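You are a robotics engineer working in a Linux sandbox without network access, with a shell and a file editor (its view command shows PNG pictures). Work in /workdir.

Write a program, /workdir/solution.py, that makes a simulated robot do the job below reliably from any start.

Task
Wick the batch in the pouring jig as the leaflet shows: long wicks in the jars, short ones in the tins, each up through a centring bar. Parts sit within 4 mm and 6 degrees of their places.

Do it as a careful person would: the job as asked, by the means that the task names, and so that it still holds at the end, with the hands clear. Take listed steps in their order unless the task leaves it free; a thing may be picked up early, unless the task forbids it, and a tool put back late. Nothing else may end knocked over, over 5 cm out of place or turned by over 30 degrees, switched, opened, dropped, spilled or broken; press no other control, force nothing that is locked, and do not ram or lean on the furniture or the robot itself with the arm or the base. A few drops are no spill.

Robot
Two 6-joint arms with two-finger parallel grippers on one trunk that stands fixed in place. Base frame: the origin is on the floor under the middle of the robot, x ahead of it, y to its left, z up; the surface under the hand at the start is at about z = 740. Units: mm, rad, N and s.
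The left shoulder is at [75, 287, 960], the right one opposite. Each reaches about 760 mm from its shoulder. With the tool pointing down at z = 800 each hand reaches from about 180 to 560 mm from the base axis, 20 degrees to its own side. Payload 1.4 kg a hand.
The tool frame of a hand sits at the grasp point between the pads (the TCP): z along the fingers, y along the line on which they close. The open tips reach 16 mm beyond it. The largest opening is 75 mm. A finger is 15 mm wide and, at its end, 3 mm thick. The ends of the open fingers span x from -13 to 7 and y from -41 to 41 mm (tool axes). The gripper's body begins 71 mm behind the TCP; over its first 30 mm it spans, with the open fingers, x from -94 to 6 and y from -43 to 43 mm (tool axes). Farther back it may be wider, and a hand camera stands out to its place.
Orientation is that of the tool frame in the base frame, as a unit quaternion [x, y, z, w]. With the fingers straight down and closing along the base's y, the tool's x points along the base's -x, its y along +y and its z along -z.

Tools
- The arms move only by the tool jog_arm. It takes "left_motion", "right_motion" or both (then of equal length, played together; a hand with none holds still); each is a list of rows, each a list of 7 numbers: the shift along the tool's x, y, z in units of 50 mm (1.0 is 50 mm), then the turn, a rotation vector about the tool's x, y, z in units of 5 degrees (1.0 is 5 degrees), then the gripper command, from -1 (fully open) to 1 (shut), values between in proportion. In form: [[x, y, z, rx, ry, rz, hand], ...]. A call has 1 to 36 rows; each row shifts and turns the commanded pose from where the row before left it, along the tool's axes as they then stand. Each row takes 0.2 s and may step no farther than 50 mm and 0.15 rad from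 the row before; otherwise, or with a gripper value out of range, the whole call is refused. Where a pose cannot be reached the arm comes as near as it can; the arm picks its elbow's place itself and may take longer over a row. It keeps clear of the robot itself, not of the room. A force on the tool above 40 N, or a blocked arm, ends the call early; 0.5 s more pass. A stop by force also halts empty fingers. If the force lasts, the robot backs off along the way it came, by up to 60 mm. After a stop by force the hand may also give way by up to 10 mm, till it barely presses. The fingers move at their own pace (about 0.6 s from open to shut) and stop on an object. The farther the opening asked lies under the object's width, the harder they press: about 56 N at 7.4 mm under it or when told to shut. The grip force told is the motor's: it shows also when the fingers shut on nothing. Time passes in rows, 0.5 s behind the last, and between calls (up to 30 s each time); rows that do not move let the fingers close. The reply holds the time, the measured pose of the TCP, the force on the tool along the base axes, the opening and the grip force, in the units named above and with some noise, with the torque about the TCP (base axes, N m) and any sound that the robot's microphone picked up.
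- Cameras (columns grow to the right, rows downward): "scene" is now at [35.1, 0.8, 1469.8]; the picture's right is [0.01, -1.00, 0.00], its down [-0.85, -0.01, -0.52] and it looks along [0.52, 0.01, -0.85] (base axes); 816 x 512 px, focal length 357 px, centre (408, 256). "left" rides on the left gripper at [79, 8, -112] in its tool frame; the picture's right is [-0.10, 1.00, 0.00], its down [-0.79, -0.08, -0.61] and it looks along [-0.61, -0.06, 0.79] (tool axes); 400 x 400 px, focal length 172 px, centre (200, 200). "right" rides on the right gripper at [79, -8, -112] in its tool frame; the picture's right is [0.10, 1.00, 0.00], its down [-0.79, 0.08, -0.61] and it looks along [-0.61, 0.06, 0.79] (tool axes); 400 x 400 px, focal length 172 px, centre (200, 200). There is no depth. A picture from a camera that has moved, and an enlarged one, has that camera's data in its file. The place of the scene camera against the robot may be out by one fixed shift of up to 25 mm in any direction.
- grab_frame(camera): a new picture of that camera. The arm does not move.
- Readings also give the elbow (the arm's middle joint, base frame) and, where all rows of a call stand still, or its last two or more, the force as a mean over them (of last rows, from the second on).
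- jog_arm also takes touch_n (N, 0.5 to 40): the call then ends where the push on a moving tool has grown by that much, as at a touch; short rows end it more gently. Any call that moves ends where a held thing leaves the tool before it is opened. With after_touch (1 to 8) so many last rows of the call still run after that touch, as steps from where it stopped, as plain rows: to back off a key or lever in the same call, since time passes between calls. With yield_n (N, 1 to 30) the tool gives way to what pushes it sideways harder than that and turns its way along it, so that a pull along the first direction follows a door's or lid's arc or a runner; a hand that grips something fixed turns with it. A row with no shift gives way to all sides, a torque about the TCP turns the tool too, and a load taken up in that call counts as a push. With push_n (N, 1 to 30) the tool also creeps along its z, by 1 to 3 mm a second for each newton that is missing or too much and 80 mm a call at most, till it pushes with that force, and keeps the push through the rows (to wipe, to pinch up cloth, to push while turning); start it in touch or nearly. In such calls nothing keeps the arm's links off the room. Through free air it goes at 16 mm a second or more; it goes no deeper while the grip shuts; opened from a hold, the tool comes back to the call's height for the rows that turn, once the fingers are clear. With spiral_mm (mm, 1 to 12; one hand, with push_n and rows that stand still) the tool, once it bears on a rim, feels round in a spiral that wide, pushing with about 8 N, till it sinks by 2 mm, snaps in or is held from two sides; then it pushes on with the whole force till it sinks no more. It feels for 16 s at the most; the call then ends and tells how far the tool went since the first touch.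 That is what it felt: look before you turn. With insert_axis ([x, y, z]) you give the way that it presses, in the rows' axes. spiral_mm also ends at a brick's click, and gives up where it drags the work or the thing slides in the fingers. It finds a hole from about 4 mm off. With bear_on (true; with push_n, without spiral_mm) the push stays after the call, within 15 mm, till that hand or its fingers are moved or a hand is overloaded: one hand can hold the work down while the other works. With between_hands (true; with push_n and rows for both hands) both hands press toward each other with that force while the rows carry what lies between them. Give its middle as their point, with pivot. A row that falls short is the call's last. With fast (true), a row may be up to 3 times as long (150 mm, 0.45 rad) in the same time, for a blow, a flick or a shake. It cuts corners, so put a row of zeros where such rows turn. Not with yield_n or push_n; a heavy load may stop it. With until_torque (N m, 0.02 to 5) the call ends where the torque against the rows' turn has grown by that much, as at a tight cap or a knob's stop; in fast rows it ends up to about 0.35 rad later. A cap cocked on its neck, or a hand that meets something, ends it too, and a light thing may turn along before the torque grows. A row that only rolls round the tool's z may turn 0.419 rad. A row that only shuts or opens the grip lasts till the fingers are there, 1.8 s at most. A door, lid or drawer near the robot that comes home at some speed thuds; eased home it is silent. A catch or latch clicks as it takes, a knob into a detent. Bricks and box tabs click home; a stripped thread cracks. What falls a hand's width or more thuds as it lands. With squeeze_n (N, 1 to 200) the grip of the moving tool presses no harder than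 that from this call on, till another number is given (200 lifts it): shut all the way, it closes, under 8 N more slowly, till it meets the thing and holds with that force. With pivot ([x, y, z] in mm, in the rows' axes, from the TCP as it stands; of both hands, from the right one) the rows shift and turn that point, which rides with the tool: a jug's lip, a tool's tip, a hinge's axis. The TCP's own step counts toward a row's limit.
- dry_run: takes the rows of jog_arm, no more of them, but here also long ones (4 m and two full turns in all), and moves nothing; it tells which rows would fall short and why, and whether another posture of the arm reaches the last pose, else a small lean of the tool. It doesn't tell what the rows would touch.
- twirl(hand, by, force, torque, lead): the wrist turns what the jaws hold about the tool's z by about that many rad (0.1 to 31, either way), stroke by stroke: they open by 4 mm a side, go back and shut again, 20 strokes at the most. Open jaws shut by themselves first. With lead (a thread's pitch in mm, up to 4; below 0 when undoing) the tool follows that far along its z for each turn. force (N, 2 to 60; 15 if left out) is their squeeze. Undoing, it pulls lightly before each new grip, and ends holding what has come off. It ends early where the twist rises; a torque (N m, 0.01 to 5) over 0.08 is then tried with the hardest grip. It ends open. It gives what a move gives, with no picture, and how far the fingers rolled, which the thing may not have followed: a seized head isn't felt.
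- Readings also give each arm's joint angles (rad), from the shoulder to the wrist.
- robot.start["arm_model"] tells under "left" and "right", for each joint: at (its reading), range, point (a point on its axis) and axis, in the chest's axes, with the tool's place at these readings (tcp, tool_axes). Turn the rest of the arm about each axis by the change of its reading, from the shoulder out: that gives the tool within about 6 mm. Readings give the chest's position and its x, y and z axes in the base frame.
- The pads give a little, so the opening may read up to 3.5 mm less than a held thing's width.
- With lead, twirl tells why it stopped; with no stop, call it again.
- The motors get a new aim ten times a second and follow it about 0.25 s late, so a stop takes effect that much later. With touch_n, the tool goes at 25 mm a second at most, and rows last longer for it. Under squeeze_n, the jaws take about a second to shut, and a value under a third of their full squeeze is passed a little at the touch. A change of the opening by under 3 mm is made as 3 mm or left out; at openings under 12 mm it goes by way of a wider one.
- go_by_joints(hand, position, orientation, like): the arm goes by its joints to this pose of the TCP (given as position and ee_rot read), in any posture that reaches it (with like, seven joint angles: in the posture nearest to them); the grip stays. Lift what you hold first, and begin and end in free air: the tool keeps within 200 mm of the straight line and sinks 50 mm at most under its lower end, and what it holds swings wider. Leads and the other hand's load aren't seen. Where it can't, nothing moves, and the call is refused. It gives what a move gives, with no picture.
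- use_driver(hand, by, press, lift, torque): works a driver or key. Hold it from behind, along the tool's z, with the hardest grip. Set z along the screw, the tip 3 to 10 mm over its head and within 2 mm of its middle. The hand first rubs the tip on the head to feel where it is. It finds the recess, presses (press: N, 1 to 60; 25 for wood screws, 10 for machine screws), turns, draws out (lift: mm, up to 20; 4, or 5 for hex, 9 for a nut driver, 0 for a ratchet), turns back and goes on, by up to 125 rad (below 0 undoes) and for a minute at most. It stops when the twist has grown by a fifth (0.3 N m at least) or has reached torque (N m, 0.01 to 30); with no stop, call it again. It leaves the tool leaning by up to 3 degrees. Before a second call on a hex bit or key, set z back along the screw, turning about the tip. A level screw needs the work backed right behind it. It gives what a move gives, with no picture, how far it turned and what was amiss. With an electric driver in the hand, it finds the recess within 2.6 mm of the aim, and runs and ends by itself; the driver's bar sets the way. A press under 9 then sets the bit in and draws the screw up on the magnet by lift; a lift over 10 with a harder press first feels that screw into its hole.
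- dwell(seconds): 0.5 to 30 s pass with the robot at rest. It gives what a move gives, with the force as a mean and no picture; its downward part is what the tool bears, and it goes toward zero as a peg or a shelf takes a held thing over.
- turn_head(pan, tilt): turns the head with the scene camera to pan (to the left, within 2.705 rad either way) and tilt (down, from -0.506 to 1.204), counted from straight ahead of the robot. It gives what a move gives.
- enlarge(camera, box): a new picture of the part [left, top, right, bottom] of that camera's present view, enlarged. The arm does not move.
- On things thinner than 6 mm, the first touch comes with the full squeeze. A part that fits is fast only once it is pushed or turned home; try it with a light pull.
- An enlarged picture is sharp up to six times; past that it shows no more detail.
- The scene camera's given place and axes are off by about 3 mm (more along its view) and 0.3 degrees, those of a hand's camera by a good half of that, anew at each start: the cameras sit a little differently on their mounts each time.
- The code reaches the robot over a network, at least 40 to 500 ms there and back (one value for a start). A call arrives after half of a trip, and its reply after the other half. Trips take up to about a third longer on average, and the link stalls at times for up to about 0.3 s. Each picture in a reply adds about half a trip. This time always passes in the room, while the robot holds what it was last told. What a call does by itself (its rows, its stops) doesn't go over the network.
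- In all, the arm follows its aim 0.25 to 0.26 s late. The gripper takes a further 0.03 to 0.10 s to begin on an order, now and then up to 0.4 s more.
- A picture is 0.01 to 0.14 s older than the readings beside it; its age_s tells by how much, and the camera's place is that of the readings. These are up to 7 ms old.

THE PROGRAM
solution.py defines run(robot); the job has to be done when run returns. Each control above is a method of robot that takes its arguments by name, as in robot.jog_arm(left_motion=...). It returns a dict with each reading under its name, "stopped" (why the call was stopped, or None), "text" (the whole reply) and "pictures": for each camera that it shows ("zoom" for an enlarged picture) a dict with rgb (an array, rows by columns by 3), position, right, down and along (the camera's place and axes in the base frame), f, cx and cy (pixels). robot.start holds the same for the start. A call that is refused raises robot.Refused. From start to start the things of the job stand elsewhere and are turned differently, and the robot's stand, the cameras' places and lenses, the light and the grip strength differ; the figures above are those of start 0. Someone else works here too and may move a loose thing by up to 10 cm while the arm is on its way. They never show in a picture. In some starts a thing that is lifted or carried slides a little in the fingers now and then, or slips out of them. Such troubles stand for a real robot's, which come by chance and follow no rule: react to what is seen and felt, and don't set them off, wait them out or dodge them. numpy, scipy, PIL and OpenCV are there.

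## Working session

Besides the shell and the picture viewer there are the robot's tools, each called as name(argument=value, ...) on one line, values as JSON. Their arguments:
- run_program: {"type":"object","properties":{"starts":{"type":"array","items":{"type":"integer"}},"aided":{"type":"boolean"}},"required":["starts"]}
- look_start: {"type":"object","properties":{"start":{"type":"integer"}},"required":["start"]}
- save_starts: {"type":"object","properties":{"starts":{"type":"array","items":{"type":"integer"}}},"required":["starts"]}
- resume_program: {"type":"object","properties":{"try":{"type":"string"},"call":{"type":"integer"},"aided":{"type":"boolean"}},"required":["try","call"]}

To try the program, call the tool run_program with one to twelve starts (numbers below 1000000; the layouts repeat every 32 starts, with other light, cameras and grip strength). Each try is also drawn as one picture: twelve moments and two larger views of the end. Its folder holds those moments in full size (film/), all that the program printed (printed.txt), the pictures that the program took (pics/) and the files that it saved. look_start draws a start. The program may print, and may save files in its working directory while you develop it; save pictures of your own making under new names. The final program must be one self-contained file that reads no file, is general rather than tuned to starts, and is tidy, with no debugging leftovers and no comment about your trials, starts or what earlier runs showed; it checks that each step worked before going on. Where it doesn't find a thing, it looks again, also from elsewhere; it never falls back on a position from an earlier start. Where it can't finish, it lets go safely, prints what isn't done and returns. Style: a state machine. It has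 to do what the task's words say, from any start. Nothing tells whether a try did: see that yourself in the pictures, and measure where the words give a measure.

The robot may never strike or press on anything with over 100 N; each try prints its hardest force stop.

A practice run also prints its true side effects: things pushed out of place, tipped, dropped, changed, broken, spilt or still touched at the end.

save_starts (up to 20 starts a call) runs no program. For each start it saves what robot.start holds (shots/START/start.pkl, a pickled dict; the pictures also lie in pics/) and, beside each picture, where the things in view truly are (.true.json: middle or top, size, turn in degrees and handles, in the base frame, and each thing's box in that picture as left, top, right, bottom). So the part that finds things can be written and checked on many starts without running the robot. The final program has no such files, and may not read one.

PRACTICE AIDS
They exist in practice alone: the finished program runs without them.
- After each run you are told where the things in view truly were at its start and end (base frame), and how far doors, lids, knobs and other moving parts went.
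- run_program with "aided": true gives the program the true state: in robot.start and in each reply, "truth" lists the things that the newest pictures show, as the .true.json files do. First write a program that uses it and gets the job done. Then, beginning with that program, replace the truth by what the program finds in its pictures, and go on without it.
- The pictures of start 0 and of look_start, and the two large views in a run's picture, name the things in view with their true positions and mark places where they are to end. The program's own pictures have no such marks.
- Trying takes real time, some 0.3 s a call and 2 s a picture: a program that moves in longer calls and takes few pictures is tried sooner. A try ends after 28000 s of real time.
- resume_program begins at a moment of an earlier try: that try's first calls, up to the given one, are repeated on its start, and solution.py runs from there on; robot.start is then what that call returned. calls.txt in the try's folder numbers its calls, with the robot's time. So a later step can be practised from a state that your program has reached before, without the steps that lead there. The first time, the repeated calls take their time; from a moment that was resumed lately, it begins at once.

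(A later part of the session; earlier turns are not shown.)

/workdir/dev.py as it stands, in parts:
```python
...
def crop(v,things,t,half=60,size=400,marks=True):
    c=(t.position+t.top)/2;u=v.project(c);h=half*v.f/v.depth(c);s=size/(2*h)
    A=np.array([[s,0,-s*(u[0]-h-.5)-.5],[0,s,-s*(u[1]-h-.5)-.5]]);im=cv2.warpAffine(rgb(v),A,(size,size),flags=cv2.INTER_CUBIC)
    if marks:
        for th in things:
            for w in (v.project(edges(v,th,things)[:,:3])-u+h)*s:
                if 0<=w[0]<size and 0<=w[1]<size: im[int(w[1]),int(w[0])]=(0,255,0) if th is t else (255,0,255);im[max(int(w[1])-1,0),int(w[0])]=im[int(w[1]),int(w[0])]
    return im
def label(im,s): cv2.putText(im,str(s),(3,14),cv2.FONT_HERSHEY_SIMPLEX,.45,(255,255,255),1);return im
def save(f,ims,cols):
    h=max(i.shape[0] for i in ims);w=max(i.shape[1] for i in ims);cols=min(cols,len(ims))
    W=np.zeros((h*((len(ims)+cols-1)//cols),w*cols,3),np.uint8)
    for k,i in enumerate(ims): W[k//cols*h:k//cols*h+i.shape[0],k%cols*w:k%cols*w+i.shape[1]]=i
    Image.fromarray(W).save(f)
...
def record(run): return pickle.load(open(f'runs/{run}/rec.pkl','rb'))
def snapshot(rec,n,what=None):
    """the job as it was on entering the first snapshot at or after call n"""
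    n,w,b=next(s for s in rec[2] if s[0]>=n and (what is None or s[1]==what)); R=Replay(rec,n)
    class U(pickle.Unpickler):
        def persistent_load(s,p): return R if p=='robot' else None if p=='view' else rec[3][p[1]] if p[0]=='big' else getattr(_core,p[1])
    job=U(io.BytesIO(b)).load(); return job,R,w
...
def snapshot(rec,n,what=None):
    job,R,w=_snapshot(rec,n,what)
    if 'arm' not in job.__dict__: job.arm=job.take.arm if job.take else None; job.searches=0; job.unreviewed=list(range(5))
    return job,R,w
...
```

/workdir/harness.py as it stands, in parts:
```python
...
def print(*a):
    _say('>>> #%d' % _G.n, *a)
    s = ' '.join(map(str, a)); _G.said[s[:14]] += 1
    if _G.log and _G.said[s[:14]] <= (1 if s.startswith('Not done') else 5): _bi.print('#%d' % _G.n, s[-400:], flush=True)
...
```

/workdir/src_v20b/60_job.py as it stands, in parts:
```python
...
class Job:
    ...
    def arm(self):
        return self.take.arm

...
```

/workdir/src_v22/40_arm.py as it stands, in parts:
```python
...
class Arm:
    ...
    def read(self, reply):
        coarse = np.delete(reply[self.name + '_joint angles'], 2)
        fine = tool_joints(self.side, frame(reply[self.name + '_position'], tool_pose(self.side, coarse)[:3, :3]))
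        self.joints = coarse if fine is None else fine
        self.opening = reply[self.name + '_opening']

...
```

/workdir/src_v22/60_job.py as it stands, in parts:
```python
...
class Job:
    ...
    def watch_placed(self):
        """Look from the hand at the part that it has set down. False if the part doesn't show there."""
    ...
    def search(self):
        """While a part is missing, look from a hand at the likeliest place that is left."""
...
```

```bash
cd /workdir && cat src/50_plan.py && cat harness.py && cat dev.py && cat build.sh && cat t56.py
```

```text
# --------------------------------------------------------------------------------------
# Choosing grasps
# --------------------------------------------------------------------------------------

TILTS = np.radians([-50, -44, -38, -32, -24, -12, 0, 8, 16, 24, 32, 38, 44, 50, 56, 64, 72])
LYING_TILTS = np.radians([-114, -90, -66, -50, -44, -38, 50, 56, 64, 90, 114, 132])
LOW_PINCH = 45.0
LEAST_GAP = -1.0
DETOUR = 6.0


@functools.lru_cache(None)
def skin(kind):
    """Points on the thing's surface."""
    top = HEIGHT[kind]
    if kind in VESSELS:
        return np.vstack([compass(36) * VESSEL_RADIUS + z * UP for z in np.linspace(0, top, int(top / 9))])
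    if kind in WICKS:
        stem = [compass(3) * 3 + z * UP for z in np.linspace(0, top + 2, int(top / 6))]
        return np.vstack([compass(12) * DISC_RADIUS, *stem])
    (x, y), spacing = HALF[kind], 3.5
    points = grid(*(np.linspace(-half, half, int(2 * half / spacing)) for half in (x, y)), [top, top / 2, 0])
    rim = (np.abs(points[:, 0]) == x) | (np.abs(points[:, 1]) == y)
    points = points[rim | (points[:, 2] == top) & (np.arange(len(points)) % 7 == 0)]
    tabs = grid(np.arange(-12, 13, 4), np.r_[-225:-205:4, 209:226:4], [8])
    return np.vstack([points, tabs]) if kind == JIG else points


@functools.lru_cache(None)
def gripper_table(opening):
    """The gripper's planes, evenly many to a piece, with more room asked for away from the tips."""
    pieces = [planes - [0, 0, 0, extra] for planes, extra in zip(gripper_faces(opening), (0, 0, 1, 1, 4, 4, 4, 4))]
    most = max(map(len, pieces))
    return np.float32([np.resize(planes, (most, 4)) for planes in pieces])


class Obstacles:
    """Points that the gripper and its load must keep off, and poses of it that have failed."""

    def __init__(self, things, others, failed=()):
        self.points = np.vstack([others, *(carry(thing.pose, skin(thing.kind)) for thing in things)])
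        self.failed = failed

    def near(self, point, distance=215):
        return Obstacles([], self.points[np.hypot(*(self.points - point)[:, :2].T) < distance], self.failed)

    def failures(self, pose):
        steps = (step_between(failed, pose) for failed in self.failed)
        return sum(np.linalg.norm(step[:3]) < 15 and np.linalg.norm(step[3:]) < 0.35 for step in steps)

    def hide(self, eye, point):
        """Whether something stands in the line of sight to the point."""
        way, rays = unit(point - eye), self.points - eye
        along = np.clip(rays @ way, 0, np.linalg.norm(point - eye) - 25)
        return bool(np.any(np.linalg.norm(rays - along[:, None] * way, axis=1) < 12))

    def gap(self, pose, opening, load=None):
        """About how near the gripper at this pose, with a load's planes, comes to anything."""
        corners = carry(pose, np.vstack(gripper_corners(opening)))
        over_table = corners[32:, 2].min() - TABLE - 5
        low = corners[:, 2].min() - (25 if load is None else 125)
        local = np.float32(carry(inverse(pose), self.points[self.points[:, 2] > low]))
        if not len(local):
            return over_table
        table = gripper_table(opening)
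        apart = (table[..., :3] @ local.T + table[..., 3:]).max(1).min()
        if load is not None:
            apart = min(apart, (load[:, :3] @ local.T + load[:, 3:]).max(0).min())
        return min(apart, over_table)


Style = collections.namedtuple('Style', 'tilt by_ends slide')
Grasp = collections.namedtuple('Grasp', 'cost arm azimuth style opening gap')
Stopover = collections.namedtuple('Stopover', 'place grasps upright_grasps cost')


def tip_height(pose):
    return carry(pose, [[-5, 0, 16], [7.5, 0, 16]])[:, 2].min()


def grasp_pose(thing, azimuth, style):
    """The tool's pose for taking a thing: a bar low by its sides or ends, the others near the top.

    The style's slide moves the grasp along a bar, or names a lower height on a wick's stem.
    """
    axes = hand_axes(azimuth, style.tilt)
    if thing.kind == BAR:
        rise = 2.5 + 8 * np.cos(style.tilt) + 7.5 * abs(np.sin(style.tilt))
        point = rise * UP - 8 * axes[:, 2] + style.slide * turn('z', azimuth)[:, 0]
    else:
        point = (style.slide or HEIGHT[thing.kind] - (13 if thing.kind == JAR else 10)) * UP
    pose = frame(thing.position, swing(UP, thing.pose[:3, 2])) @ frame(point, axes)
    return shifted(pose, max(TABLE - tip_height(pose), 0) * UP)


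def hover_pose(thing, pose):
    """The pose straight above a grasp at which the fingertips are well over the thing."""
    top = TABLE + 2 * FOOT[thing.kind] if thing.toppled else thing.top[2]
    return shifted(pose, (top + 20 - tip_height(pose)) * UP)


def openings(kind, by_ends):
    """The openings with which the fingers can pass the thing, the preferred one first."""
    return (75,) if by_ends else (74, 65) if kind in VESSELS else (40, 29) if kind == BAR else (30, 18)


def holds(thing, seated):
    """The styles in which the thing may be held, each with what speaks against it and its azimuths.

    Tilts count from the thing's own axis, so one style can take it lying and put it down upright.
    """
    if thing.toppled:
        for tilt in LYING_TILTS:
            style = Style(tilt, False, LOW_PINCH * (thing.kind in WICKS))
            yield style, ((abs(tilt) - np.pi / 2) / 0.45) ** 2, [thing.bearing + np.pi * (tilt < 0)]
        return
    all_round, along = np.radians(np.arange(-180, 180, 15)), heading(thing.pose) + np.array([0, np.pi])
    for tilt in TILTS:
        cost = (tilt / (0.22 if seated and thing.kind in WICKS else 0.3 if tilt < 0 else 0.45)) ** 2
        if thing.kind != BAR:
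            yield Style(tilt, False, 0), cost, all_round
            if thing.kind in WICKS and tilt in LYING_TILTS and not seated:
                yield Style(tilt, False, LOW_PINCH), cost + 5, all_round
            continue
        cost += (max(tilt - 0.6, 0) / 0.1) ** 2 * seated
        for slide in (-3, -7):
            yield Style(tilt, True, slide), cost + 3 - slide, along + np.pi / 2
        for slide in (0,) if seated else (0, -22, 22):
            yield Style(tilt, False, slide), cost + abs(slide) / 22, along


def grasps(thing, arms, obstacles, seated=False):
    """The best grasp of the thing for each arm and style."""
    obstacles, best = obstacles.near(thing.position), {}
    for arm, (style, drawback, azimuths) in itertools.product(arms, holds(thing, seated)):
        free, key, choices = [], (arm.name, style), openings(thing.kind, style.by_ends)
        for azimuth in azimuths:
            pose = grasp_pose(thing, azimuth, style)
            room = arm.leeway(pose)
            room = room if room < 0.05 else min(room, arm.leeway(hover_pose(thing, pose)) + 0.015)
            if room >= 0.05:
                cost = drawback + (max(0.25 - room, 0) / 0.1) ** 2 - 0.1 * room + 8 * obstacles.failures(pose)
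                free.append((cost, azimuth, pose))
        for cost, azimuth, pose in sorted(free, key=lambda entry: entry[0]):
            for rank, opening in enumerate(choices[-1:] if seated and thing.kind == BAR else choices):
                if key in best and best[key].cost <= cost + 1.5 * rank:
                    break
                gap = obstacles.gap(pose, opening)
                total = cost + 1.5 * rank + (max(13 - gap, 0) / 3.5) ** 2 + (max(6 - gap, 0) / 1.2) ** 2
                total += 5 * (not seated and obstacles.hide(carry(pose, arm.mount[:3, 3]), thing.top))
                if gap >= LEAST_GAP and (key not in best or total < best[key].cost):
                    best[key] = Grasp(total, arm, azimuth, style, opening, gap)
    return best


def least_cost(found):
    return min((grasp.cost for grasp in found.values()), default=np.inf)


def pair_up(takes, puts):
    """The cheapest way to take and put with one hold, as (cost, take, put)."""
    pairs = [(takes[key].cost + puts[key].cost, takes[key], puts[key]) for key in takes if key in puts]
    return min(pairs, key=lambda pair: pair[0], default=(np.inf, None, None))


def free_spots(cloth, obstacles, count):
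    """Places on the table with room all round, best near the middle of both arms' reach."""
    cloth = cloth[(cloth[:, 0] > 240) & (np.hypot(cloth[:, 0] - 60, np.abs(cloth[:, 1]) - 300) < 560)]
    room = cKDTree(obstacles.points[:, :2]).query(cloth[:, :2])[0]
    merit = np.minimum(room, 70) - 0.12 * np.hypot(cloth[:, 0] - 330, cloth[:, 1])
    spots = []
    for k in np.argsort(-merit):
        if room[k] > 28 and len(spots) < count and all(np.linalg.norm(cloth[k] - spot) > 45 for spot in spots):
            spots.append(cloth[k])
    return spots


def stopovers(part, cloth, arms, obstacles):
    """Free places for a part to be set down on its way; a toppled one may first be laid another way round."""
    def has_room(place):
        return nearest.query(carry(place.pose, skin(place.kind))[:, :2])[0].min() > 12

    nearest = cKDTree(obstacles.points[:, :2])
    for spot in free_spots(cloth, obstacles, 16):
        yaws = np.radians(np.arange(-90, 90, 30)) if part.kind == BAR else [0.0]
        for place in filter(has_room, (standing(part.kind, spot, yaw) for yaw in yaws)):
            upright = grasps(place, arms, obstacles)
            yield Stopover(place, upright, upright, DETOUR)
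            bearings = np.radians(np.arange(0, 360, 45)) if part.toppled else []
            for laid in filter(has_room, (lying(part.kind, spot, bearing) for bearing in bearings)):
                there = grasps(laid, arms, obstacles)
                yield Stopover(laid, there, upright, 2 * DETOUR + pair_up(there, upright)[0])



# ---------------- development harness ----------------
import pickle as _pk, time as _time, traceback as _tb, os as _os, sys as _sys, io as _io, signal as _sig, faulthandler as _fh, builtins as _bi
np.set_printoptions(precision=1, suppress=True, linewidth=220)
_U = np.r_[1, 1, 1, 57.3, 57.3, 57.3]
_NAME = {'amber jar': JAR, 'low tin': TIN, 'long wick': LONG_WICK, 'short wick': SHORT_WICK, 'centring bar': BAR}
class _G: said = collections.Counter(); n = 0; truth = None; t = 0; job = None; view = None; hook = None; force = None; snaps = []; big = {}; t0 = 0; loc = ''; log = None
class _Dog(BaseException): pass
def _say(*a):
    s = ' '.join(str(x) for x in a)
    if _G.log: _G.log.write(s + '\n'); _G.log.flush()
    else: _bi.print(s)
def print(*a):
    _say('>>> #%d' % _G.n, *a)
    s = ' '.join(map(str, a)); _G.said[s[:14]] += 1
    if _G.log and _G.said[s[:14]] <= (1 if s.startswith('Not done') else 5): _bi.print('#%d' % _G.n, s[-400:], flush=True)
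def _bite(*a): raise _Dog('watchdog')
def _arm_dog(on):
    try: _sig.setitimer(_sig.ITIMER_PROF, 100 if on else 0)
    except Exception: pass
    try: _fh.dump_traceback_later(300, exit=True, file=_sys.__stderr__) if on else _fh.cancel_dump_traceback_later()
    except Exception: pass
class _Recorder:
    def __init__(s, robot): s._r, s.start, s.Refused, s.log = robot, robot.start, robot.Refused, []
    def __getattr__(s, name):
        def call(**kw):
            _G.n += 1
            if _G.n > 2200 or _time.time() - _G.t0 > 2700: raise _Dog('too long')
            _arm_dog(False)
            try: r = getattr(s._r, name)(**kw)
            except s.Refused as e:
                s.log.append((name, kw, str(e))); print('REFUSED', name, e); raise
            finally: _arm_dog(True)
            d = dict(r); d['pictures'] = {k: {a: (cv2.imencode('.png', b, [16, 1])[1] if a == 'rgb' else b) for a, b in p.items()} for k, p in (r.get('pictures') or {}).items()}
            s.log.append((name, kw, d))
            if r.get('truth'): _G.truth = r['truth']
            _G.t = r.get('t', _G.t)
            if 'left_force' in r: _G.force = r
            if r.get('stopped'): print('STOPPED', r['stopped'])
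            extra = [l for l in r['text'].split('\n') if name == 'jog_arm' and not l.startswith(('t:', 'left', 'right', 'chest', 'head', 'truth'))]
            if extra: _say('TEXT', extra)
            return r
        return call
class _Snap(_pk.Pickler):
    def persistent_id(s, o):
        if isinstance(o, _Recorder): return 'robot'
        if isinstance(o, View): return 'view'
        if isinstance(o, np.ndarray) and o.size > 1000: _G.big[id(o)] = o; return ('big', id(o))
        if isinstance(o, type) and o.__name__ in ('Thing', 'Arm', 'Grasp', 'Job', 'State', 'Style', 'Stopover'): return ('class', o.__name__)
def _snap(what):
    try: f = _io.BytesIO(); _Snap(f).dump(_G.job); _G.snaps.append((_G.n, what, f.getvalue()))
    except Exception as e: _G.snaps.append((_G.n, what, repr(e)))
def _true(part):
    """truth of the part relative to the believed pose (world shifted onto the true jig)"""
    if not _G.truth or _G.job.jig is None: return ''
    j = _G.job.jig.position; M = frame([385 + 50 * round((j[0] - 385) / 50), 20 + 50 * round((j[1] - 20) / 50), 740]) @ inverse(_G.job.jig.pose)
    c = carry(M, (part.position + part.top) / 2); L = [t for t in _G.truth if _NAME.get(t['name']) == part.kind]
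    if not L: return 'true: unseen'
    t = min(L, key=lambda t: np.linalg.norm(c - t['centre']))
    return 'true-est %s tilt %s/%.1f' % (t['centre'] - c, t['tilt'], np.degrees(lean(part.pose))) + (' yaw %.1f' % np.degrees(wrap(np.radians(t['yaw']) - heading(M @ part.pose), np.pi)) if part.kind == BAR else '')
def _wrap(cls, name, after):
    f = getattr(cls, name, None)
    if f is None: return
    def g(self, *a, **k):
        p0 = self.pose if cls is Arm else None; n0 = _G.n
        if cls is Job: _snap(name)
        r = f(self, *a, **k)
        try: after(self, r, p0, n0, *a, **k)
        except Exception: _say('log error', _tb.format_exc())
        return r
    setattr(cls, name, g)
def _seen(what):
    def f(job, r, p0, n0, *a, **k):
        p = job.part; v = _G.view; s = sighting(v, p, job.things)
        x = ''
        if what == 'load': x = 'hold %s axis %s open %.1f' % (job.hold[:3, 3], job.hold[:3, 2] * 57.3, job.arm.opening) + ' fits %.2f/%.2f' % getattr(p, 'fits', (0, 0))
        if what == 'check': x = 'off %s top %s' % (step_between(job.target.pose, p.pose) * _U, p.top - job.target.top) + ' fits %.2f/%.2f' % getattr(p, 'fits', (0, 0)) 
        _say('  #%d %s %s s=%s loc %s | %s %s' % (_G.n, what, getattr(r, 'name', r), s and round(s, 2), _G.loc, x, _true(p)))
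        if _G.hook: _G.hook(what, job, v)
    return f
def _loc(arm, r, p0, n0, view, *a, **k):
    _G.view = view; _G.loc = step_between(p0, arm.pose) * _U if r else 'FAILED'
    if not _G.job.calibrated: _say('  #%d cal' % _G.n, arm.name, _G.loc)
_wrap(Arm, 'locate', _loc)
_wrap(Arm, 'settle', lambda arm, r, p0, n0, goal, point, *a, **k: _say('  #%d settle %s n=%d from %s to %s' % (_G.n, r, _G.n - n0, carry(p0, point) - carry(goal, point), step_between(goal @ frame(point), arm.pose @ frame(point)) * _U)))
_wrap(Arm, 'glide', lambda arm, r, p0, n0, goal, *a, **k: _G.job.hold is not None and 'learn' in k and _say('  #%d glide %s F %s' % (_G.n, step_between(goal @ frame(_G.job.hold[:3, 3]), arm.pose @ frame(_G.job.hold[:3, 3])) * _U, np.array(_G.force[arm.name + '_force']))))
_wrap(Job, 'watch_part', _seen('part')); _wrap(Job, 'watch_load', _seen('load')); _wrap(Job, 'watch_placed', _seen('check'))
_wrap(Job, 'survey', lambda job, r, *a: _say('#%d SURVEY' % _G.n, dict(collections.Counter(t.kind for t in job.loose)), [len(s) for s in job.stacks]))
_wrap(Job, 'search', lambda job, r, *a: r is State.SEARCH and _say('#%d SEARCH' % _G.n, _G.view.eye, _G.loc, dict(collections.Counter(t.kind for t in job.loose)), job.doubt.sum()))
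def _chosen(job, r, *a):
    if r is State.APPROACH:
        t, p = job.take, job.put
        _say('#%d t=%.0f CHOOSE %s at %s -> %s %s tilt %.0f az %.0f/%.0f%s open %d gap %.0f/%.0f' % (_G.n, _G.t, job.part.kind, job.part.position[:2], job.pocket if job.pocket is not None else job.target.position, t.arm.name, np.degrees(t.style.tilt), np.degrees(wrap(t.azimuth)), np.degrees(wrap(p.azimuth)), ' ENDS' * t.style.by_ends + ' SLIDE' * (t.style.slide != 0), t.opening, t.gap, p.gap))
_wrap(Job, 'choose', _chosen)
_wrap(Job, 'threaded', lambda job, r, *a: job.wick and _say('  threaded', r, job.tip_note))
_wrap(Job, 'examine', lambda job, r, *a: [_say('#%d TOPPLED' % _G.n, p.kind, p.middle, np.degrees(p.bearing), _true(p)) for p in job.loose if p.toppled])
_wrap(Job, 'thread', lambda job, r, *a: job.wick and _say('  tip', getattr(job, 'tip_note', ''), _true(job.wick)))
for _n in ('approach', 'grasp', 'carry', 'check', 'set_down', 'finish', 'calibrate', 'examine', 'review'): _wrap(Job, _n, lambda *a, **k: None)
def run(robot):
    rec = _Recorder(robot); _G.n = 0; _G.t0 = _time.time(); _G.snaps = []; _G.said.clear(); replay = getattr(robot, 'replay', False) is True
    if not replay: _G.log = open('log.txt', 'w')
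    try: _sig.signal(_sig.SIGPROF, _bite)
    except Exception as e: print('no signal watchdog', e)
    try:
        _arm_dog(True)
        _G.job = Job(rec); _G.job.run()
    except (Exception, _Dog): print(_tb.format_exc())
    finally:
        _arm_dog(False)
        print('END t=%.0f real %.0f cpu %.0f' % (_G.t, _time.time() - _G.t0, _time.process_time()))
        if not replay: _pk.dump((robot.start, rec.log, _G.snaps, _G.big), open('rec.pkl', 'wb')); _G.log.close()
from core import *
import json,glob,pickle,time,sys,os
from PIL import Image
np.set_printoptions(precision=2,suppress=True,linewidth=200)
NAME={'amber jar':JAR,'low tin':TIN,'long wick':LONG_WICK,'short wick':SHORT_WICK,'centring bar':BAR}
def loadpic(f):
    f=f[:-4] if f.endswith('.png') else f
    p=json.load(open(f+'.json'))
    for k in ('position','right','down','along'): p[k]=np.array(p[k])
    p['rgb']=np.array(Image.open(f+'.png').convert('RGB')); return p
def rgb(v): return np.clip(np.exp(v.tone)-12,0,255).astype(np.uint8)
def overlay(v,things,scale=1,im=None,col=(0,255,0)):
    if im is None: im=cv2.resize(rgb(v),None,fx=scale,fy=scale,interpolation=cv2.INTER_CUBIC)
    for t in things:
        for u in v.project(edges(v,t,things)[:,:3])*scale: cv2.circle(im,(int(u[0]),int(u[1])),1,col,-1)
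    return im
def crop(v,things,t,half=60,size=400,marks=True):
    c=(t.position+t.top)/2;u=v.project(c);h=half*v.f/v.depth(c);s=size/(2*h)
    A=np.array([[s,0,-s*(u[0]-h-.5)-.5],[0,s,-s*(u[1]-h-.5)-.5]]);im=cv2.warpAffine(rgb(v),A,(size,size),flags=cv2.INTER_CUBIC)
    if marks:
        for th in things:
            for w in (v.project(edges(v,th,things)[:,:3])-u+h)*s:
                if 0<=w[0]<size and 0<=w[1]<size: im[int(w[1]),int(w[0])]=(0,255,0) if th is t else (255,0,255);im[max(int(w[1])-1,0),int(w[0])]=im[int(w[1]),int(w[0])]
    return im
def label(im,s): cv2.putText(im,str(s),(3,14),cv2.FONT_HERSHEY_SIMPLEX,.45,(255,255,255),1);return im
def save(f,ims,cols):
    h=max(i.shape[0] for i in ims);w=max(i.shape[1] for i in ims);cols=min(cols,len(ims))
    W=np.zeros((h*((len(ims)+cols-1)//cols),w*cols,3),np.uint8)
    for k,i in enumerate(ims): W[k//cols*h:k//cols*h+i.shape[0],k%cols*w:k%cols*w+i.shape[1]]=i
    Image.fromarray(W).save(f)
def truth007(s):
    T={}
    for L in json.load(open(f'runs/007_start{s}/truth.json')):
        for t in L or []: T[(t['name'],tuple(t['centre']))]=t
    return [standing(NAME[t['name']],t['centre'],np.radians(t['yaw'])) for t in T.values() if t['name'] in NAME]
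def head007(s): return View([loadpic(f) for f in sorted(glob.glob(f'runs/007_start{s}/pics/*_zoom.png'))])

import io, core as _core
class Refused(Exception): pass
class Replay:
    replay=True; Refused=Refused
    def __init__(s,rec,n=0): s.start,s.log,s.n=rec[0],rec[1],n
    def __getattr__(s,name):
        def call(**kw):
            nm,k,r=s.log[s.n]; assert nm==name,(s.n,nm,name); s.n+=1
            if isinstance(r,str): raise Refused(r)
            return reply(r)
        return call
def reply(r):
    d=dict(r); d['pictures']={k:{a:(cv2.imdecode(b,1) if a=='rgb' else b) for a,b in p.items()} for k,p in r['pictures'].items()}; return d
def record(run): return pickle.load(open(f'runs/{run}/rec.pkl','rb'))
def snapshot(rec,n,what=None):
    """the job as it was on entering the first snapshot at or after call n"""
    n,w,b=next(s for s in rec[2] if s[0]>=n and (what is None or s[1]==what)); R=Replay(rec,n)
    class U(pickle.Unpickler):
        def persistent_load(s,p): return R if p=='robot' else None if p=='view' else rec[3][p[1]] if p[0]=='big' else getattr(_core,p[1])
    job=U(io.BytesIO(b)).load(); return job,R,w
def pic(rec,n,scale=1):
    """picture of call number n (1-based)"""
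    while isinstance(rec[1][n-1][2],str) or not rec[1][n-1][2]['pictures']: n-=1
    im=next(iter(reply(rec[1][n-1][2])['pictures'].values()))['rgb']
    return label(cv2.resize(im,None,fx=scale,fy=scale,interpolation=cv2.INTER_CUBIC),n)
def truth(rec,n):
    return next(r['truth'] for _,_,r in rec[1][:n][::-1] if not isinstance(r,str) and r.get('truth'))
def head(rec,n):
    """(job, head view) of the first survey at or after call n"""
    job,R,_=snapshot(rec,n,'survey'); k=R.n
    while not (rec[1][k][0]=='enlarge' and rec[1][k][1]['camera']=='scene'): k+=1
    v=View([reply(l[2])['pictures']['zoom'] for l in rec[1][k:k+6]]); v.pose=job.head_fix@v.pose
    v.screen(frame(job.plate),PLATE_FACES); v.tone-=colour_cast(v); return job,v
def hand(rec,n):
    """(job, hand view) of the search state at or after call n, located"""
    job,R,_=snapshot(rec,n,'search'); k=R.n
    while rec[1][k][0]!='grab_frame': k+=1
    arm=next(a for a in job.arms if a.name==rec[1][k][1]['camera']); arm.read(next(l[2] for l in rec[1][:k][::-1] if l[0] in('jog_arm','go_by_joints'))); R.n=k
    v=arm.look(job.jig.position[None]); arm.locate(v,job.things); return job,v
_snapshot=snapshot
def snapshot(rec,n,what=None):
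    job,R,w=_snapshot(rec,n,what)
    if 'arm' not in job.__dict__: job.arm=job.take.arm if job.take else None; job.searches=0; job.unreviewed=list(range(5))
    return job,R,w
_snapshot2=snapshot
def snapshot(rec,n,what=None):
    job,R,w=_snapshot2(rec,n,what)
    if 'plate' not in job.__dict__:
        job.plate=np.zeros(3)
        try: job.plate[0]=_snapshot(rec,0,'calibrate')[0].arms[0].base[0]
        except StopIteration: pass
        for a in job.arms: a.plate=job.plate
    return job,R,w
#!/bin/bash
# build.sh            -> core.py (module for offline use)
# build.sh clean      -> also solution.py = core.py
# build.sh FILE...    -> also solution.py = core.py + FILEs
cd /workdir; cat src/[0-9]*.py > core.py
if [ "$1" = clean ]; then cp core.py solution.py; elif [ -n "$1" ]; then cat core.py "$@" > solution.py; fi
import re,glob,numpy as np,collections
np.set_printoptions(precision=1,suppress=True,linewidth=200)
rows=[]
def vec(s): return np.array(s.split(),float)
for f in sorted(glob.glob('runs/02[0-9]_*/log.txt')):
    for b in re.split(r'\n(?=#\d+ t=)',open(f).read()):
        h=b.split('\n')[0]; m=re.search(r'#(\d+) .*CHOOSE (\w+) wick .*-> (\d) (\w+) tilt (\S+)',h)
        if not m: continue
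        C=re.findall(r'#(\d+) check (\w+) s=(\S+) .*off \[(.*?)\] top \[(.*?)\] fits (\S+) true-est \[(.*?)\] tilt (\d+)/(\S+)',b)
        L=re.findall(r'load \w+ s=(\S+) .*hold \[(.*?)\] axis.*true-est \[(.*?)\] tilt (\d+)/(\S+)',b); G=re.findall(r'glide \[(.*?)\]',b)
        if not C or len(L)<2: continue
        rows.append((f[5:-8],m.group(1),m.group(2),float(m.group(5)),vec(L[-1][1])-vec(L[-2][1]),vec(L[-1][2]),vec(G[-1])[:3],[(c[1][0],c[2],c[8]) for c in C],int(C[0][7]),vec(C[-1][4])))
print(len(rows),collections.Counter(len(r[7]) for r in rows))
for r in rows:
    if len(r[7])>1 or r[8]>1 or np.abs(r[4]).max()>1.2 or (np.hypot(*r[5][:2])>2 and np.hypot(*r[5][:2])<9) or r[7][0][1]=='None' or float(r[7][0][1])<0.7: print(*r)
print('glide xy',np.percentile([np.hypot(*r[6][:2]) for r in rows],[50,75,90,97,100]))
print('top off',np.percentile([np.hypot(*r[9][:2]) for r in rows],[50,75,90,97,100]))
print('lean',np.percentile([float(r[7][-1][2]) for r in rows],[50,75,90,97,100]))
print(collections.Counter(r[3] for r in rows))
```

```bash
cd /workdir && ls runs | grep 022 && cat show.sh && ./show.sh 022_start58 255 330 | cut -c1-260; cat t33.py; cat reg.py; cat ed.py
```

```text
022_start32
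022_start35
022_start37
022_start41
022_start49
022_start51
022_start52
022_start53
022_start56
022_start58
022_start61
022_start63
#!/bin/bash
# show.sh RUN a b : log lines between these calls
awk -v a=$2 -v b=$3 '{ if (match($0,/#[0-9]+/)) {n=substr($0,RSTART+1,RLENGTH-1)+0}; if (n>=a && n<=b) print substr($0,1,200)}' runs/$1/log.txt
  #258 part True s=0.81 loc [-0.5 -1.2 -0.4 -0.7  0.2 -0. ] |  true-est [-0.4  0.8  0. ] tilt 0/0.0
  #261 part True s=1.0 loc [-0.1 -0.5 -0.1 -0.1  0.  -0. ] |  true-est [-0.2  0.8  0. ] tilt 0/0.0
  #262 settle True n=0 from [-0.9  1.2 -1.6] to [-0.9  1.2 -1.6  0.   0.3  0.4]
  #265 part True s=1.0 loc [ 0.1 -0.4  0.2 -0.1  0.  -0. ] |  true-est [-0.2  0.6  0. ] tilt 0/0.0
  #268 settle True n=3 from [1.4 0.8 1.8] to [ 0.2 -0.1  0.4  0.4  0.2 -0.3]
  #272 load True s=None loc [-0.1  0.2 -0.4 -0.1 -0.1 -0. ] | hold [-12.9   0.   55.8] axis [ 13.1  -0.1 -55.8] open 1.2 fits 0.80/1.00 true-est [-0.9  0.2 -0.4] tilt 1/1.0
  #275 load True s=None loc [ 1.3  1.8 -1.7  0.4  0.   0.2] | hold [-13.3  -0.   55.8] axis [ 13.4  -0.1 -55.7] open 1.2 fits 0.86/0.55 true-est [-1.  -0.3  0.1] tilt 1/0.3
  #276 glide [ 0.2 -0.4 -0.2 -0.  -0.  -0.2] F [ 1.3 -0.7  1.5]
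  #278 load True s=None loc [ 0.7  0.4  0.2  0.  -0.1  0.1] | hold [-13.4   0.   55.7] axis [ 13.5  -0.2 -55.7] open 1.2 fits 0.80/0.49 true-est [-1.1  0.5  0.7] tilt 1/0.3
  #279 settle True n=1 from [ 0.1 -0.7  3.7] to [-0.4  0.6 -1.6  0.5  0.3 -0.1]
  #280 glide [-0.6 -0.7 -0.4 -0.2 -0.1  0.2] F [0.  0.7 1.7]
  #282 load True s=None loc [0.4 0.5 0.1 0.1 0.  0. ] | hold [-9.8  0.7 56.5] axis [ 10.2  -0.6 -56.4] open 1.1 fits 0.82/0.57 true-est [-2.6 -0.1 -0.3] tilt 1/3.3
  #283 settle True n=1 from [2.5 0.7 3.7] to [-0.2 -0.1  0.  -0.   0.2 -0.1]
  #284 glide [ 1.5 -2.2  4.5 -0.4 -0.3  0. ] F [-0.1 -0.5  2.8]
  #288 check False s=0.44 loc [-1.9 -1.4 -1.2 -0.   0.1 -0.3] | off [ 0.7  1.3 -0.  -0.9  0.1 -0. ] top [ 0.8  2.4 -0. ] fits 0.51/0.59 true-est [-0.8 -0.9  1.3] tilt 12/0.9
  #291 check False s=0.19 loc [-0.8 -0.6 -1.1  0.2 -0.  -0.2] | off [ 0.1  1.  -0.  -0.1 -0.1 -0. ] top [-0.1  1.1 -0. ] fits 0.38/0.46 true-est [ 0.  -0.1  1.3] tilt 12/0.1
  #294 check False s=0.9 loc [-0.8 -0.1 -1.6  0.1  0.  -0.2] | off [-3.4 -4.1 -0.  -7.4 -6.7  0. ] top [-11.6   4.9  -1.1] fits 0.37/0.90 true-est [7.5 0.6 1.8] tilt 12/10.0
  #297 check True s=0.64 loc [ 0.1  0.1 -1.2  0.4 -0.1 -0.1] | off [-0.1  0.8  0.   0.2  1.4  0.2] top [ 1.6  0.5 -0. ] fits 0.67/0.78 true-est [-0.7  0.3  1.3] tilt 12/1.4
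#297 t=420 CHOOSE long wick at [ 452.5 -233.8] -> 4 right tilt 0 az 105/-30 open 30 gap 13/9
  #303 part True s=0.81 loc [ 0.2  1.2  1.1  0.5 -0.1 -0.2] |  true-est [-0.1 -0.3  0. ] tilt 0/0.0
  #306 part True s=0.81 loc [ 0.3  0.1  0.1  0.2 -0.  -0.1] |  true-est [-0.1 -0.2  0. ] tilt 0/0.0
  #307 settle True n=0 from [-0.1  0.9 -0. ] to [-0.1  0.9 -0.   0.2  0.   0.2]
  #310 part True s=0.93 loc [ 0.3  0.6  0.1  0.1  0.  -0. ] |  true-est [ 0.  -0.1  0. ] tilt 0/0.0
  #311 settle True n=1 from [-0.6  1.4 -0.3] to [ 0.7 -1.1 -1.3 -0.3 -0.   0.2]
  #315 load True s=0.71 loc [ 0.3  0.7 -0.2  0.1 -0.   0. ] | hold [-0. -0. 85.] axis [ -0.6   0.1 -57.3] open 1.5 fits 0.95/0.98 true-est [ 0.2 -0.7  0.2] tilt 0/0.9
  #318 load True s=0.91 loc [ 1.1 -0.9  0.3  0.1 -0.1 -0.1] | hold [ 0.1 -0.2 85. ] axis [ -0.7   0.2 -57.3] open 1.5 fits 0.91/0.91 true-est [-1.2  0.7 -0.1] tilt 2/0.6
  #319 glide [-0.7  1.4 -1.2  0.   0.1 -0.3] F [-1.1 -0.7  0.7]
  #321 load True s=1.0 loc [ 0.4 -0.4  0.3  0.  -0.1  0. ] | hold [ 0.  -0.1 85. ] axis [ -0.6   0.2 -57.3] open 1.6 fits 1.00/1.00 true-est [-0.9  0.8  0.2] tilt 1/0.0
  #322 settle True n=1 from [-0.1  1.1  2.7] to [ 0.4  0.6 -1.1 -0.2  0.5 -0.4]
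  #323 glide [ 1.   0.8  0.5  0.  -0.1  0.1] F [-0.7  0.2  2. ]
  #325 load True s=0.86 loc [ 0.1  0.4  0.4  0.2 -0.1  0.1] | hold [ 0.2 -0.3 85. ] axis [ -0.7   0.2 -57.3] open 1.6 fits 0.93/0.94 true-est [-0.7  0.7  0.2] tilt 1/0.1
  #328 settle True n=3 from [0.8 1.4 4.1] to [0.4 0.4 0.7 0.  0.4 0.1]
  #329 glide [ 1.1  0.1  2.8  0.2 -0.2 -0.5] F [1.  0.5 2.1]
from dev import *
ims=[]
for a in sys.argv[1:]:
    run,ns=a.split(':'); rec=record(run)
    for n in ns.split(','): ims.append(label(cv2.resize(pic(rec,int(n)),(400,400),interpolation=cv2.INTER_AREA),'       '+run))
save('v/m.png',ims,4)
# regression: replay every watch_part / watch_placed snapshot of these runs with the present code; print verdict changes and statistics
from dev import *
import re, multiprocessing as mp
def one(d):
    run=os.path.basename(d); rec=record(run); out=[]; old={}
    for l in open(d+'/log.txt'):
        m=re.match(r'  #(\d+) (part|check) (True|False)',l)
        if m: old[int(m.group(1))]=m.group(3)=='True'
    last=None
    for n,w,_ in rec[2]:
        if w=='approach': first=True
        if w!=WHAT or n+2 not in old: continue
        job,R,_=snapshot(rec,n,w); p=job.part
        try: r=bool(job.watch_part(close=not first) if w=='watch_part' else job.watch_placed())
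        except Exception as e: out.append((run,n+2,p.kind,repr(e))); continue
        first=False; v=job.arm.view; tone=face_tones(v,p,job.things)
        out.append((run,n+2,p.kind,old[n+2],r,round(match(v,p,job.things)[0],2),round(float(is_amber(tone).mean()),2) if len(tone) else None,round(float(is_table(tone).mean()),2) if len(tone) else None))
    return out
if __name__=='__main__':
    WHAT=sys.argv[1]; D=sorted(sum((glob.glob(a) for a in sys.argv[2:]),[]))
    A=sum(mp.Pool(2).map(one,D,1),[]); pickle.dump(A,open('reg.pkl','wb')); print(len(A))
    for a in A:
        if len(a)==4 or not (a[3] and a[4]): print(a)
V='src/20_vision.py'; G='src/10_geometry.py'; F='src/30_find.py'; A='src/40_arm.py'; P='src/50_plan.py'; J='src/60_job.py'; H='harness.py'
def sub(f,a,b,n=1):
    s=open(f).read(); assert s.count(a)>=1,(f,a); open(f,'w').write(s.replace(a,b) if n==0 else s.replace(a,b,n))
def between(f,a,b,new):
    """replace from the start of a up to (not including) b"""
    s=open(f).read(); i=s.index(a); j=s.index(b,i+1) if b else len(s); open(f,'w').write(s[:i]+new+s[j:])
```

```bash
cd /workdir && export OMP_NUM_THREADS=1 OPENBLAS_NUM_THREADS=1 && ./build.sh harness.py && cat > t57.py <<'EOF'
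from dev import *
ims=[]
for a in sys.argv[1:]:
    run,ns=a.split(':'); rec=record(run)
    for n in ns.split(','):
        job,R,_=snapshot(rec,int(n)-2,'watch_placed'); r=job.watch_placed(); v=job.arm.view
        ims.append(label(crop(v,job.things+[job.part],job.part,60,400,marks=False),f'{run} {n} {r}'))
        ims.append(label(crop(v,job.things+[job.part],job.part,60,400),f'{run} {n} {r}'))
save('v/m.png',ims,4)
EOF
python3 t57.py 022_start58:288,291,294,297
```

```text
(no output)
```

View /workdir/v/m.png

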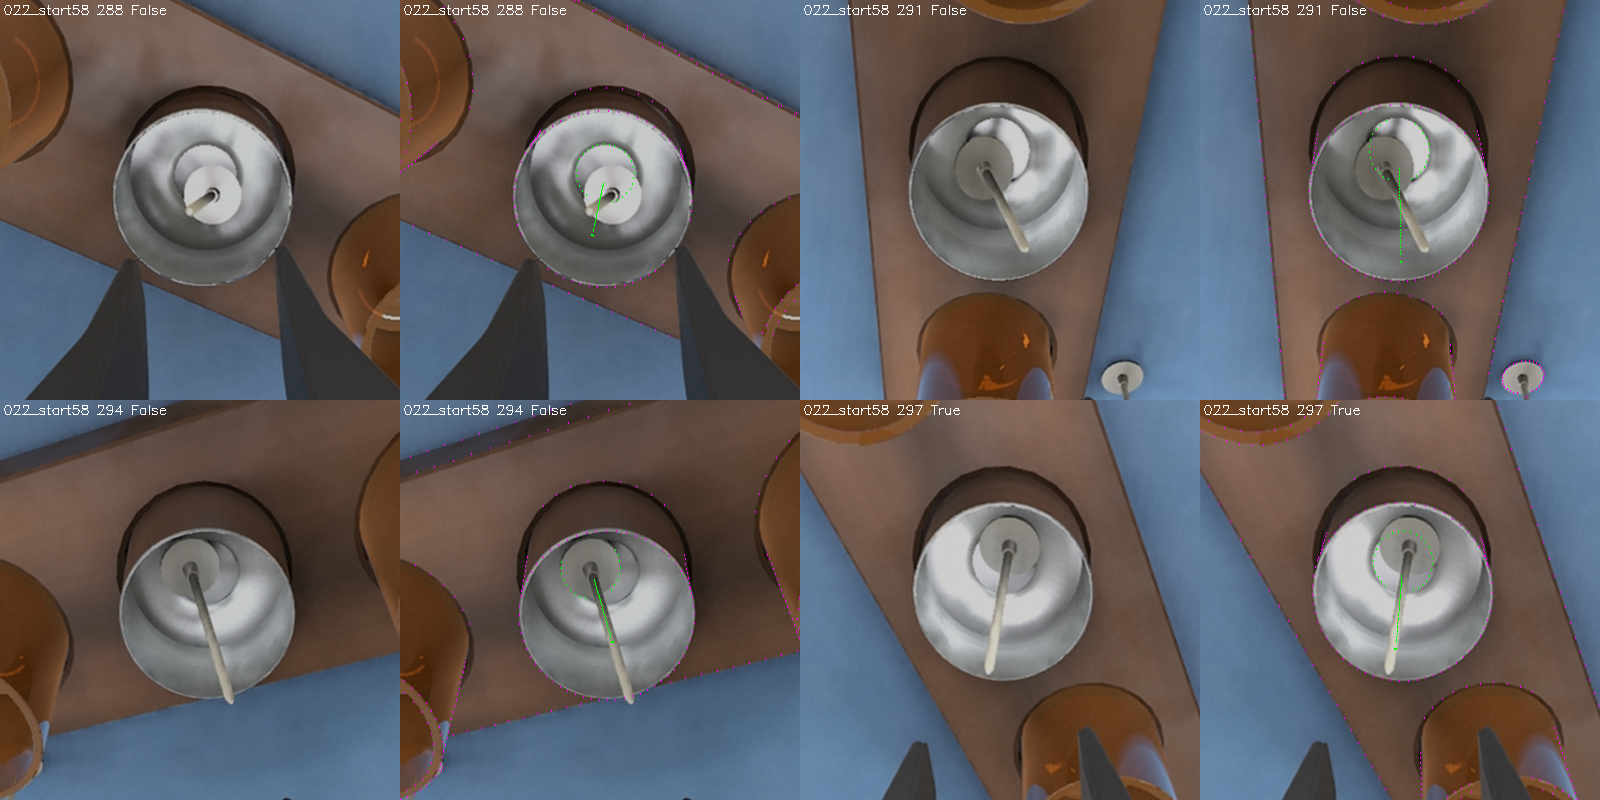

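```bash
cd /workdir && cat > t58.py <<'EOF'
import re,glob,numpy as np,collections
np.set_printoptions(precision=1,suppress=True,linewidth=200)
def vec(s): return np.array(s.split(),float)
N=0
for f in sorted(glob.glob('runs/01[5-9]_*/log.txt')+glob.glob('runs/02[0-9]_*/log.txt')):
    for b in re.split(r'\n(?=#\d+ t=)',open(f).read()):
        h=b.split('\n')[0]; m=re.search(r'#(\d+) .*CHOOSE (\w+) wick .*-> (\d) (\w+) tilt (\S+)',h)
        if not m: continue
        L=re.findall(r'#(\d+) load \w+ s=(\S+) .*hold \[(.*?)\] axis.*fits (\S+) true-est \[(.*?)\] tilt (\d+)/(\S+)',b)
        N+=1
        for k in range(1,len(L)):
            d=vec(L[k][2])-vec(L[k-1][2])
            if np.linalg.norm(d)>1.5: print(f[5:-8],L[k][0],m.group(2),m.group(5),f'look {k}/{len(L)-1}','jump',d,L[k][3],'err before',vec(L[k-1][4]),'after',vec(L[k][4]),L[k][5],L[k][6])
print(N)
EOF
python3 t58.py
```

```text
015_start13 373 long 24 look 3/3 jump [-2.7 -0.3  1.1] 1.00/1.00 err before [-2.4  0.5  1.6] after [-3.7  0.7  1.1] 1 1.5
015_start13 420 long 24 look 3/3 jump [ 1.7 -0.1 -0.8] 1.00/1.00 err before [-1.3 -0.8  2.4] after [-0.6  0.4  2.7] 1 1.3
015_start2 388 long 32 look 3/3 jump [-2.9  0.3  1.7] 1.00/1.00 err before [-0.5 -0.  -2.5] after [-1.1 -2.7 -1.1] 2 2.1
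015_start47 260 short 32 look 1/7 jump [ 1.   0.1 -5.2] 0.68/1.00 err before [1.  0.6 2.5] after [-0.1 -0.4 -1.4] 5 4.1
015_start47 275 short 32 look 4/7 jump [-0.9 -0.2  3.7] 0.81/0.98 err before [-0.2 -2.2 -1.1] after [-0.1 -0.4  2.1] 0 4.1
015_start47 281 short 32 look 6/7 jump [ 1.7  0.2 -5.2] 0.73/1.00 err before [-0.1 -0.1  1.6] after [ 0.5 -1.5 -2.3] 4 4.4
019_start13 256 short -12 look 3/3 jump [2.2 0.2 0.5] 1.00/0.42 err before [-0.9  0.5  0.8] after [0.5 0.6 0.1] 0 2.3
020_start90 293 short -12 look 3/3 jump [4.7 0.9 0.9] 0.83/0.46 err before [-0.7  0.1  0.8] after [-2.9 -1.2  0.6] 2 4.4
021_start73 374 short 32 look 15/22 jump [-2.6 -0.2  1.5] 0.93/0.97 err before [ 1.2 -1.1 -3.4] after [ 0.3 -0.3 -4.1] 3 2.5
021_start73 383 short 32 look 16/22 jump [ 3.7  0.4 -2.1] 0.87/1.00 err before [ 0.3 -0.3 -4.1] after [ 0.9 -2.1 -3.7] 1 3.3
021_start73 393 short 32 look 19/22 jump [-2.1  0.   1.2] 0.81/0.81 err before [ 1.  -1.5 -3.6] after [ 0.8 -0.5 -4.2] 4 1.9
021_start73 401 short 32 look 20/22 jump [ 4.3  0.1 -2.4] 0.55/0.92 err before [ 0.8 -0.5 -4.2] after [ 0.7 -2.6 -4.3] 0 4.1
021_start81 294 long 38 look 3/3 jump [ 1.4  0.1 -1. ] 1.00/1.00 err before [96.8 63.8  0.9] after [97.6 61.9  1.4] 1 1.2
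022_start32 280 short 0 look 1/3 jump [ 1.6 -0.   0. ] 0.94/0.91 err before [ 0.3  0.1 -0.6] after [-0.1  1.  -3.5] 0 0.9
022_start58 282 short -12 look 3/3 jump [3.6 0.7 0.8] 0.82/0.57 err before [-1.1  0.5  0.7] after [-2.6 -0.1 -0.3] 1 3.3
022_start63 343 long 0 look 1/3 jump [ 2.  -0.2  0.1] 1.00/0.98 err before [-0.4 -0.9 -0.3] after [-0.8 -0.4 -2.8] 0 1.1
243
```

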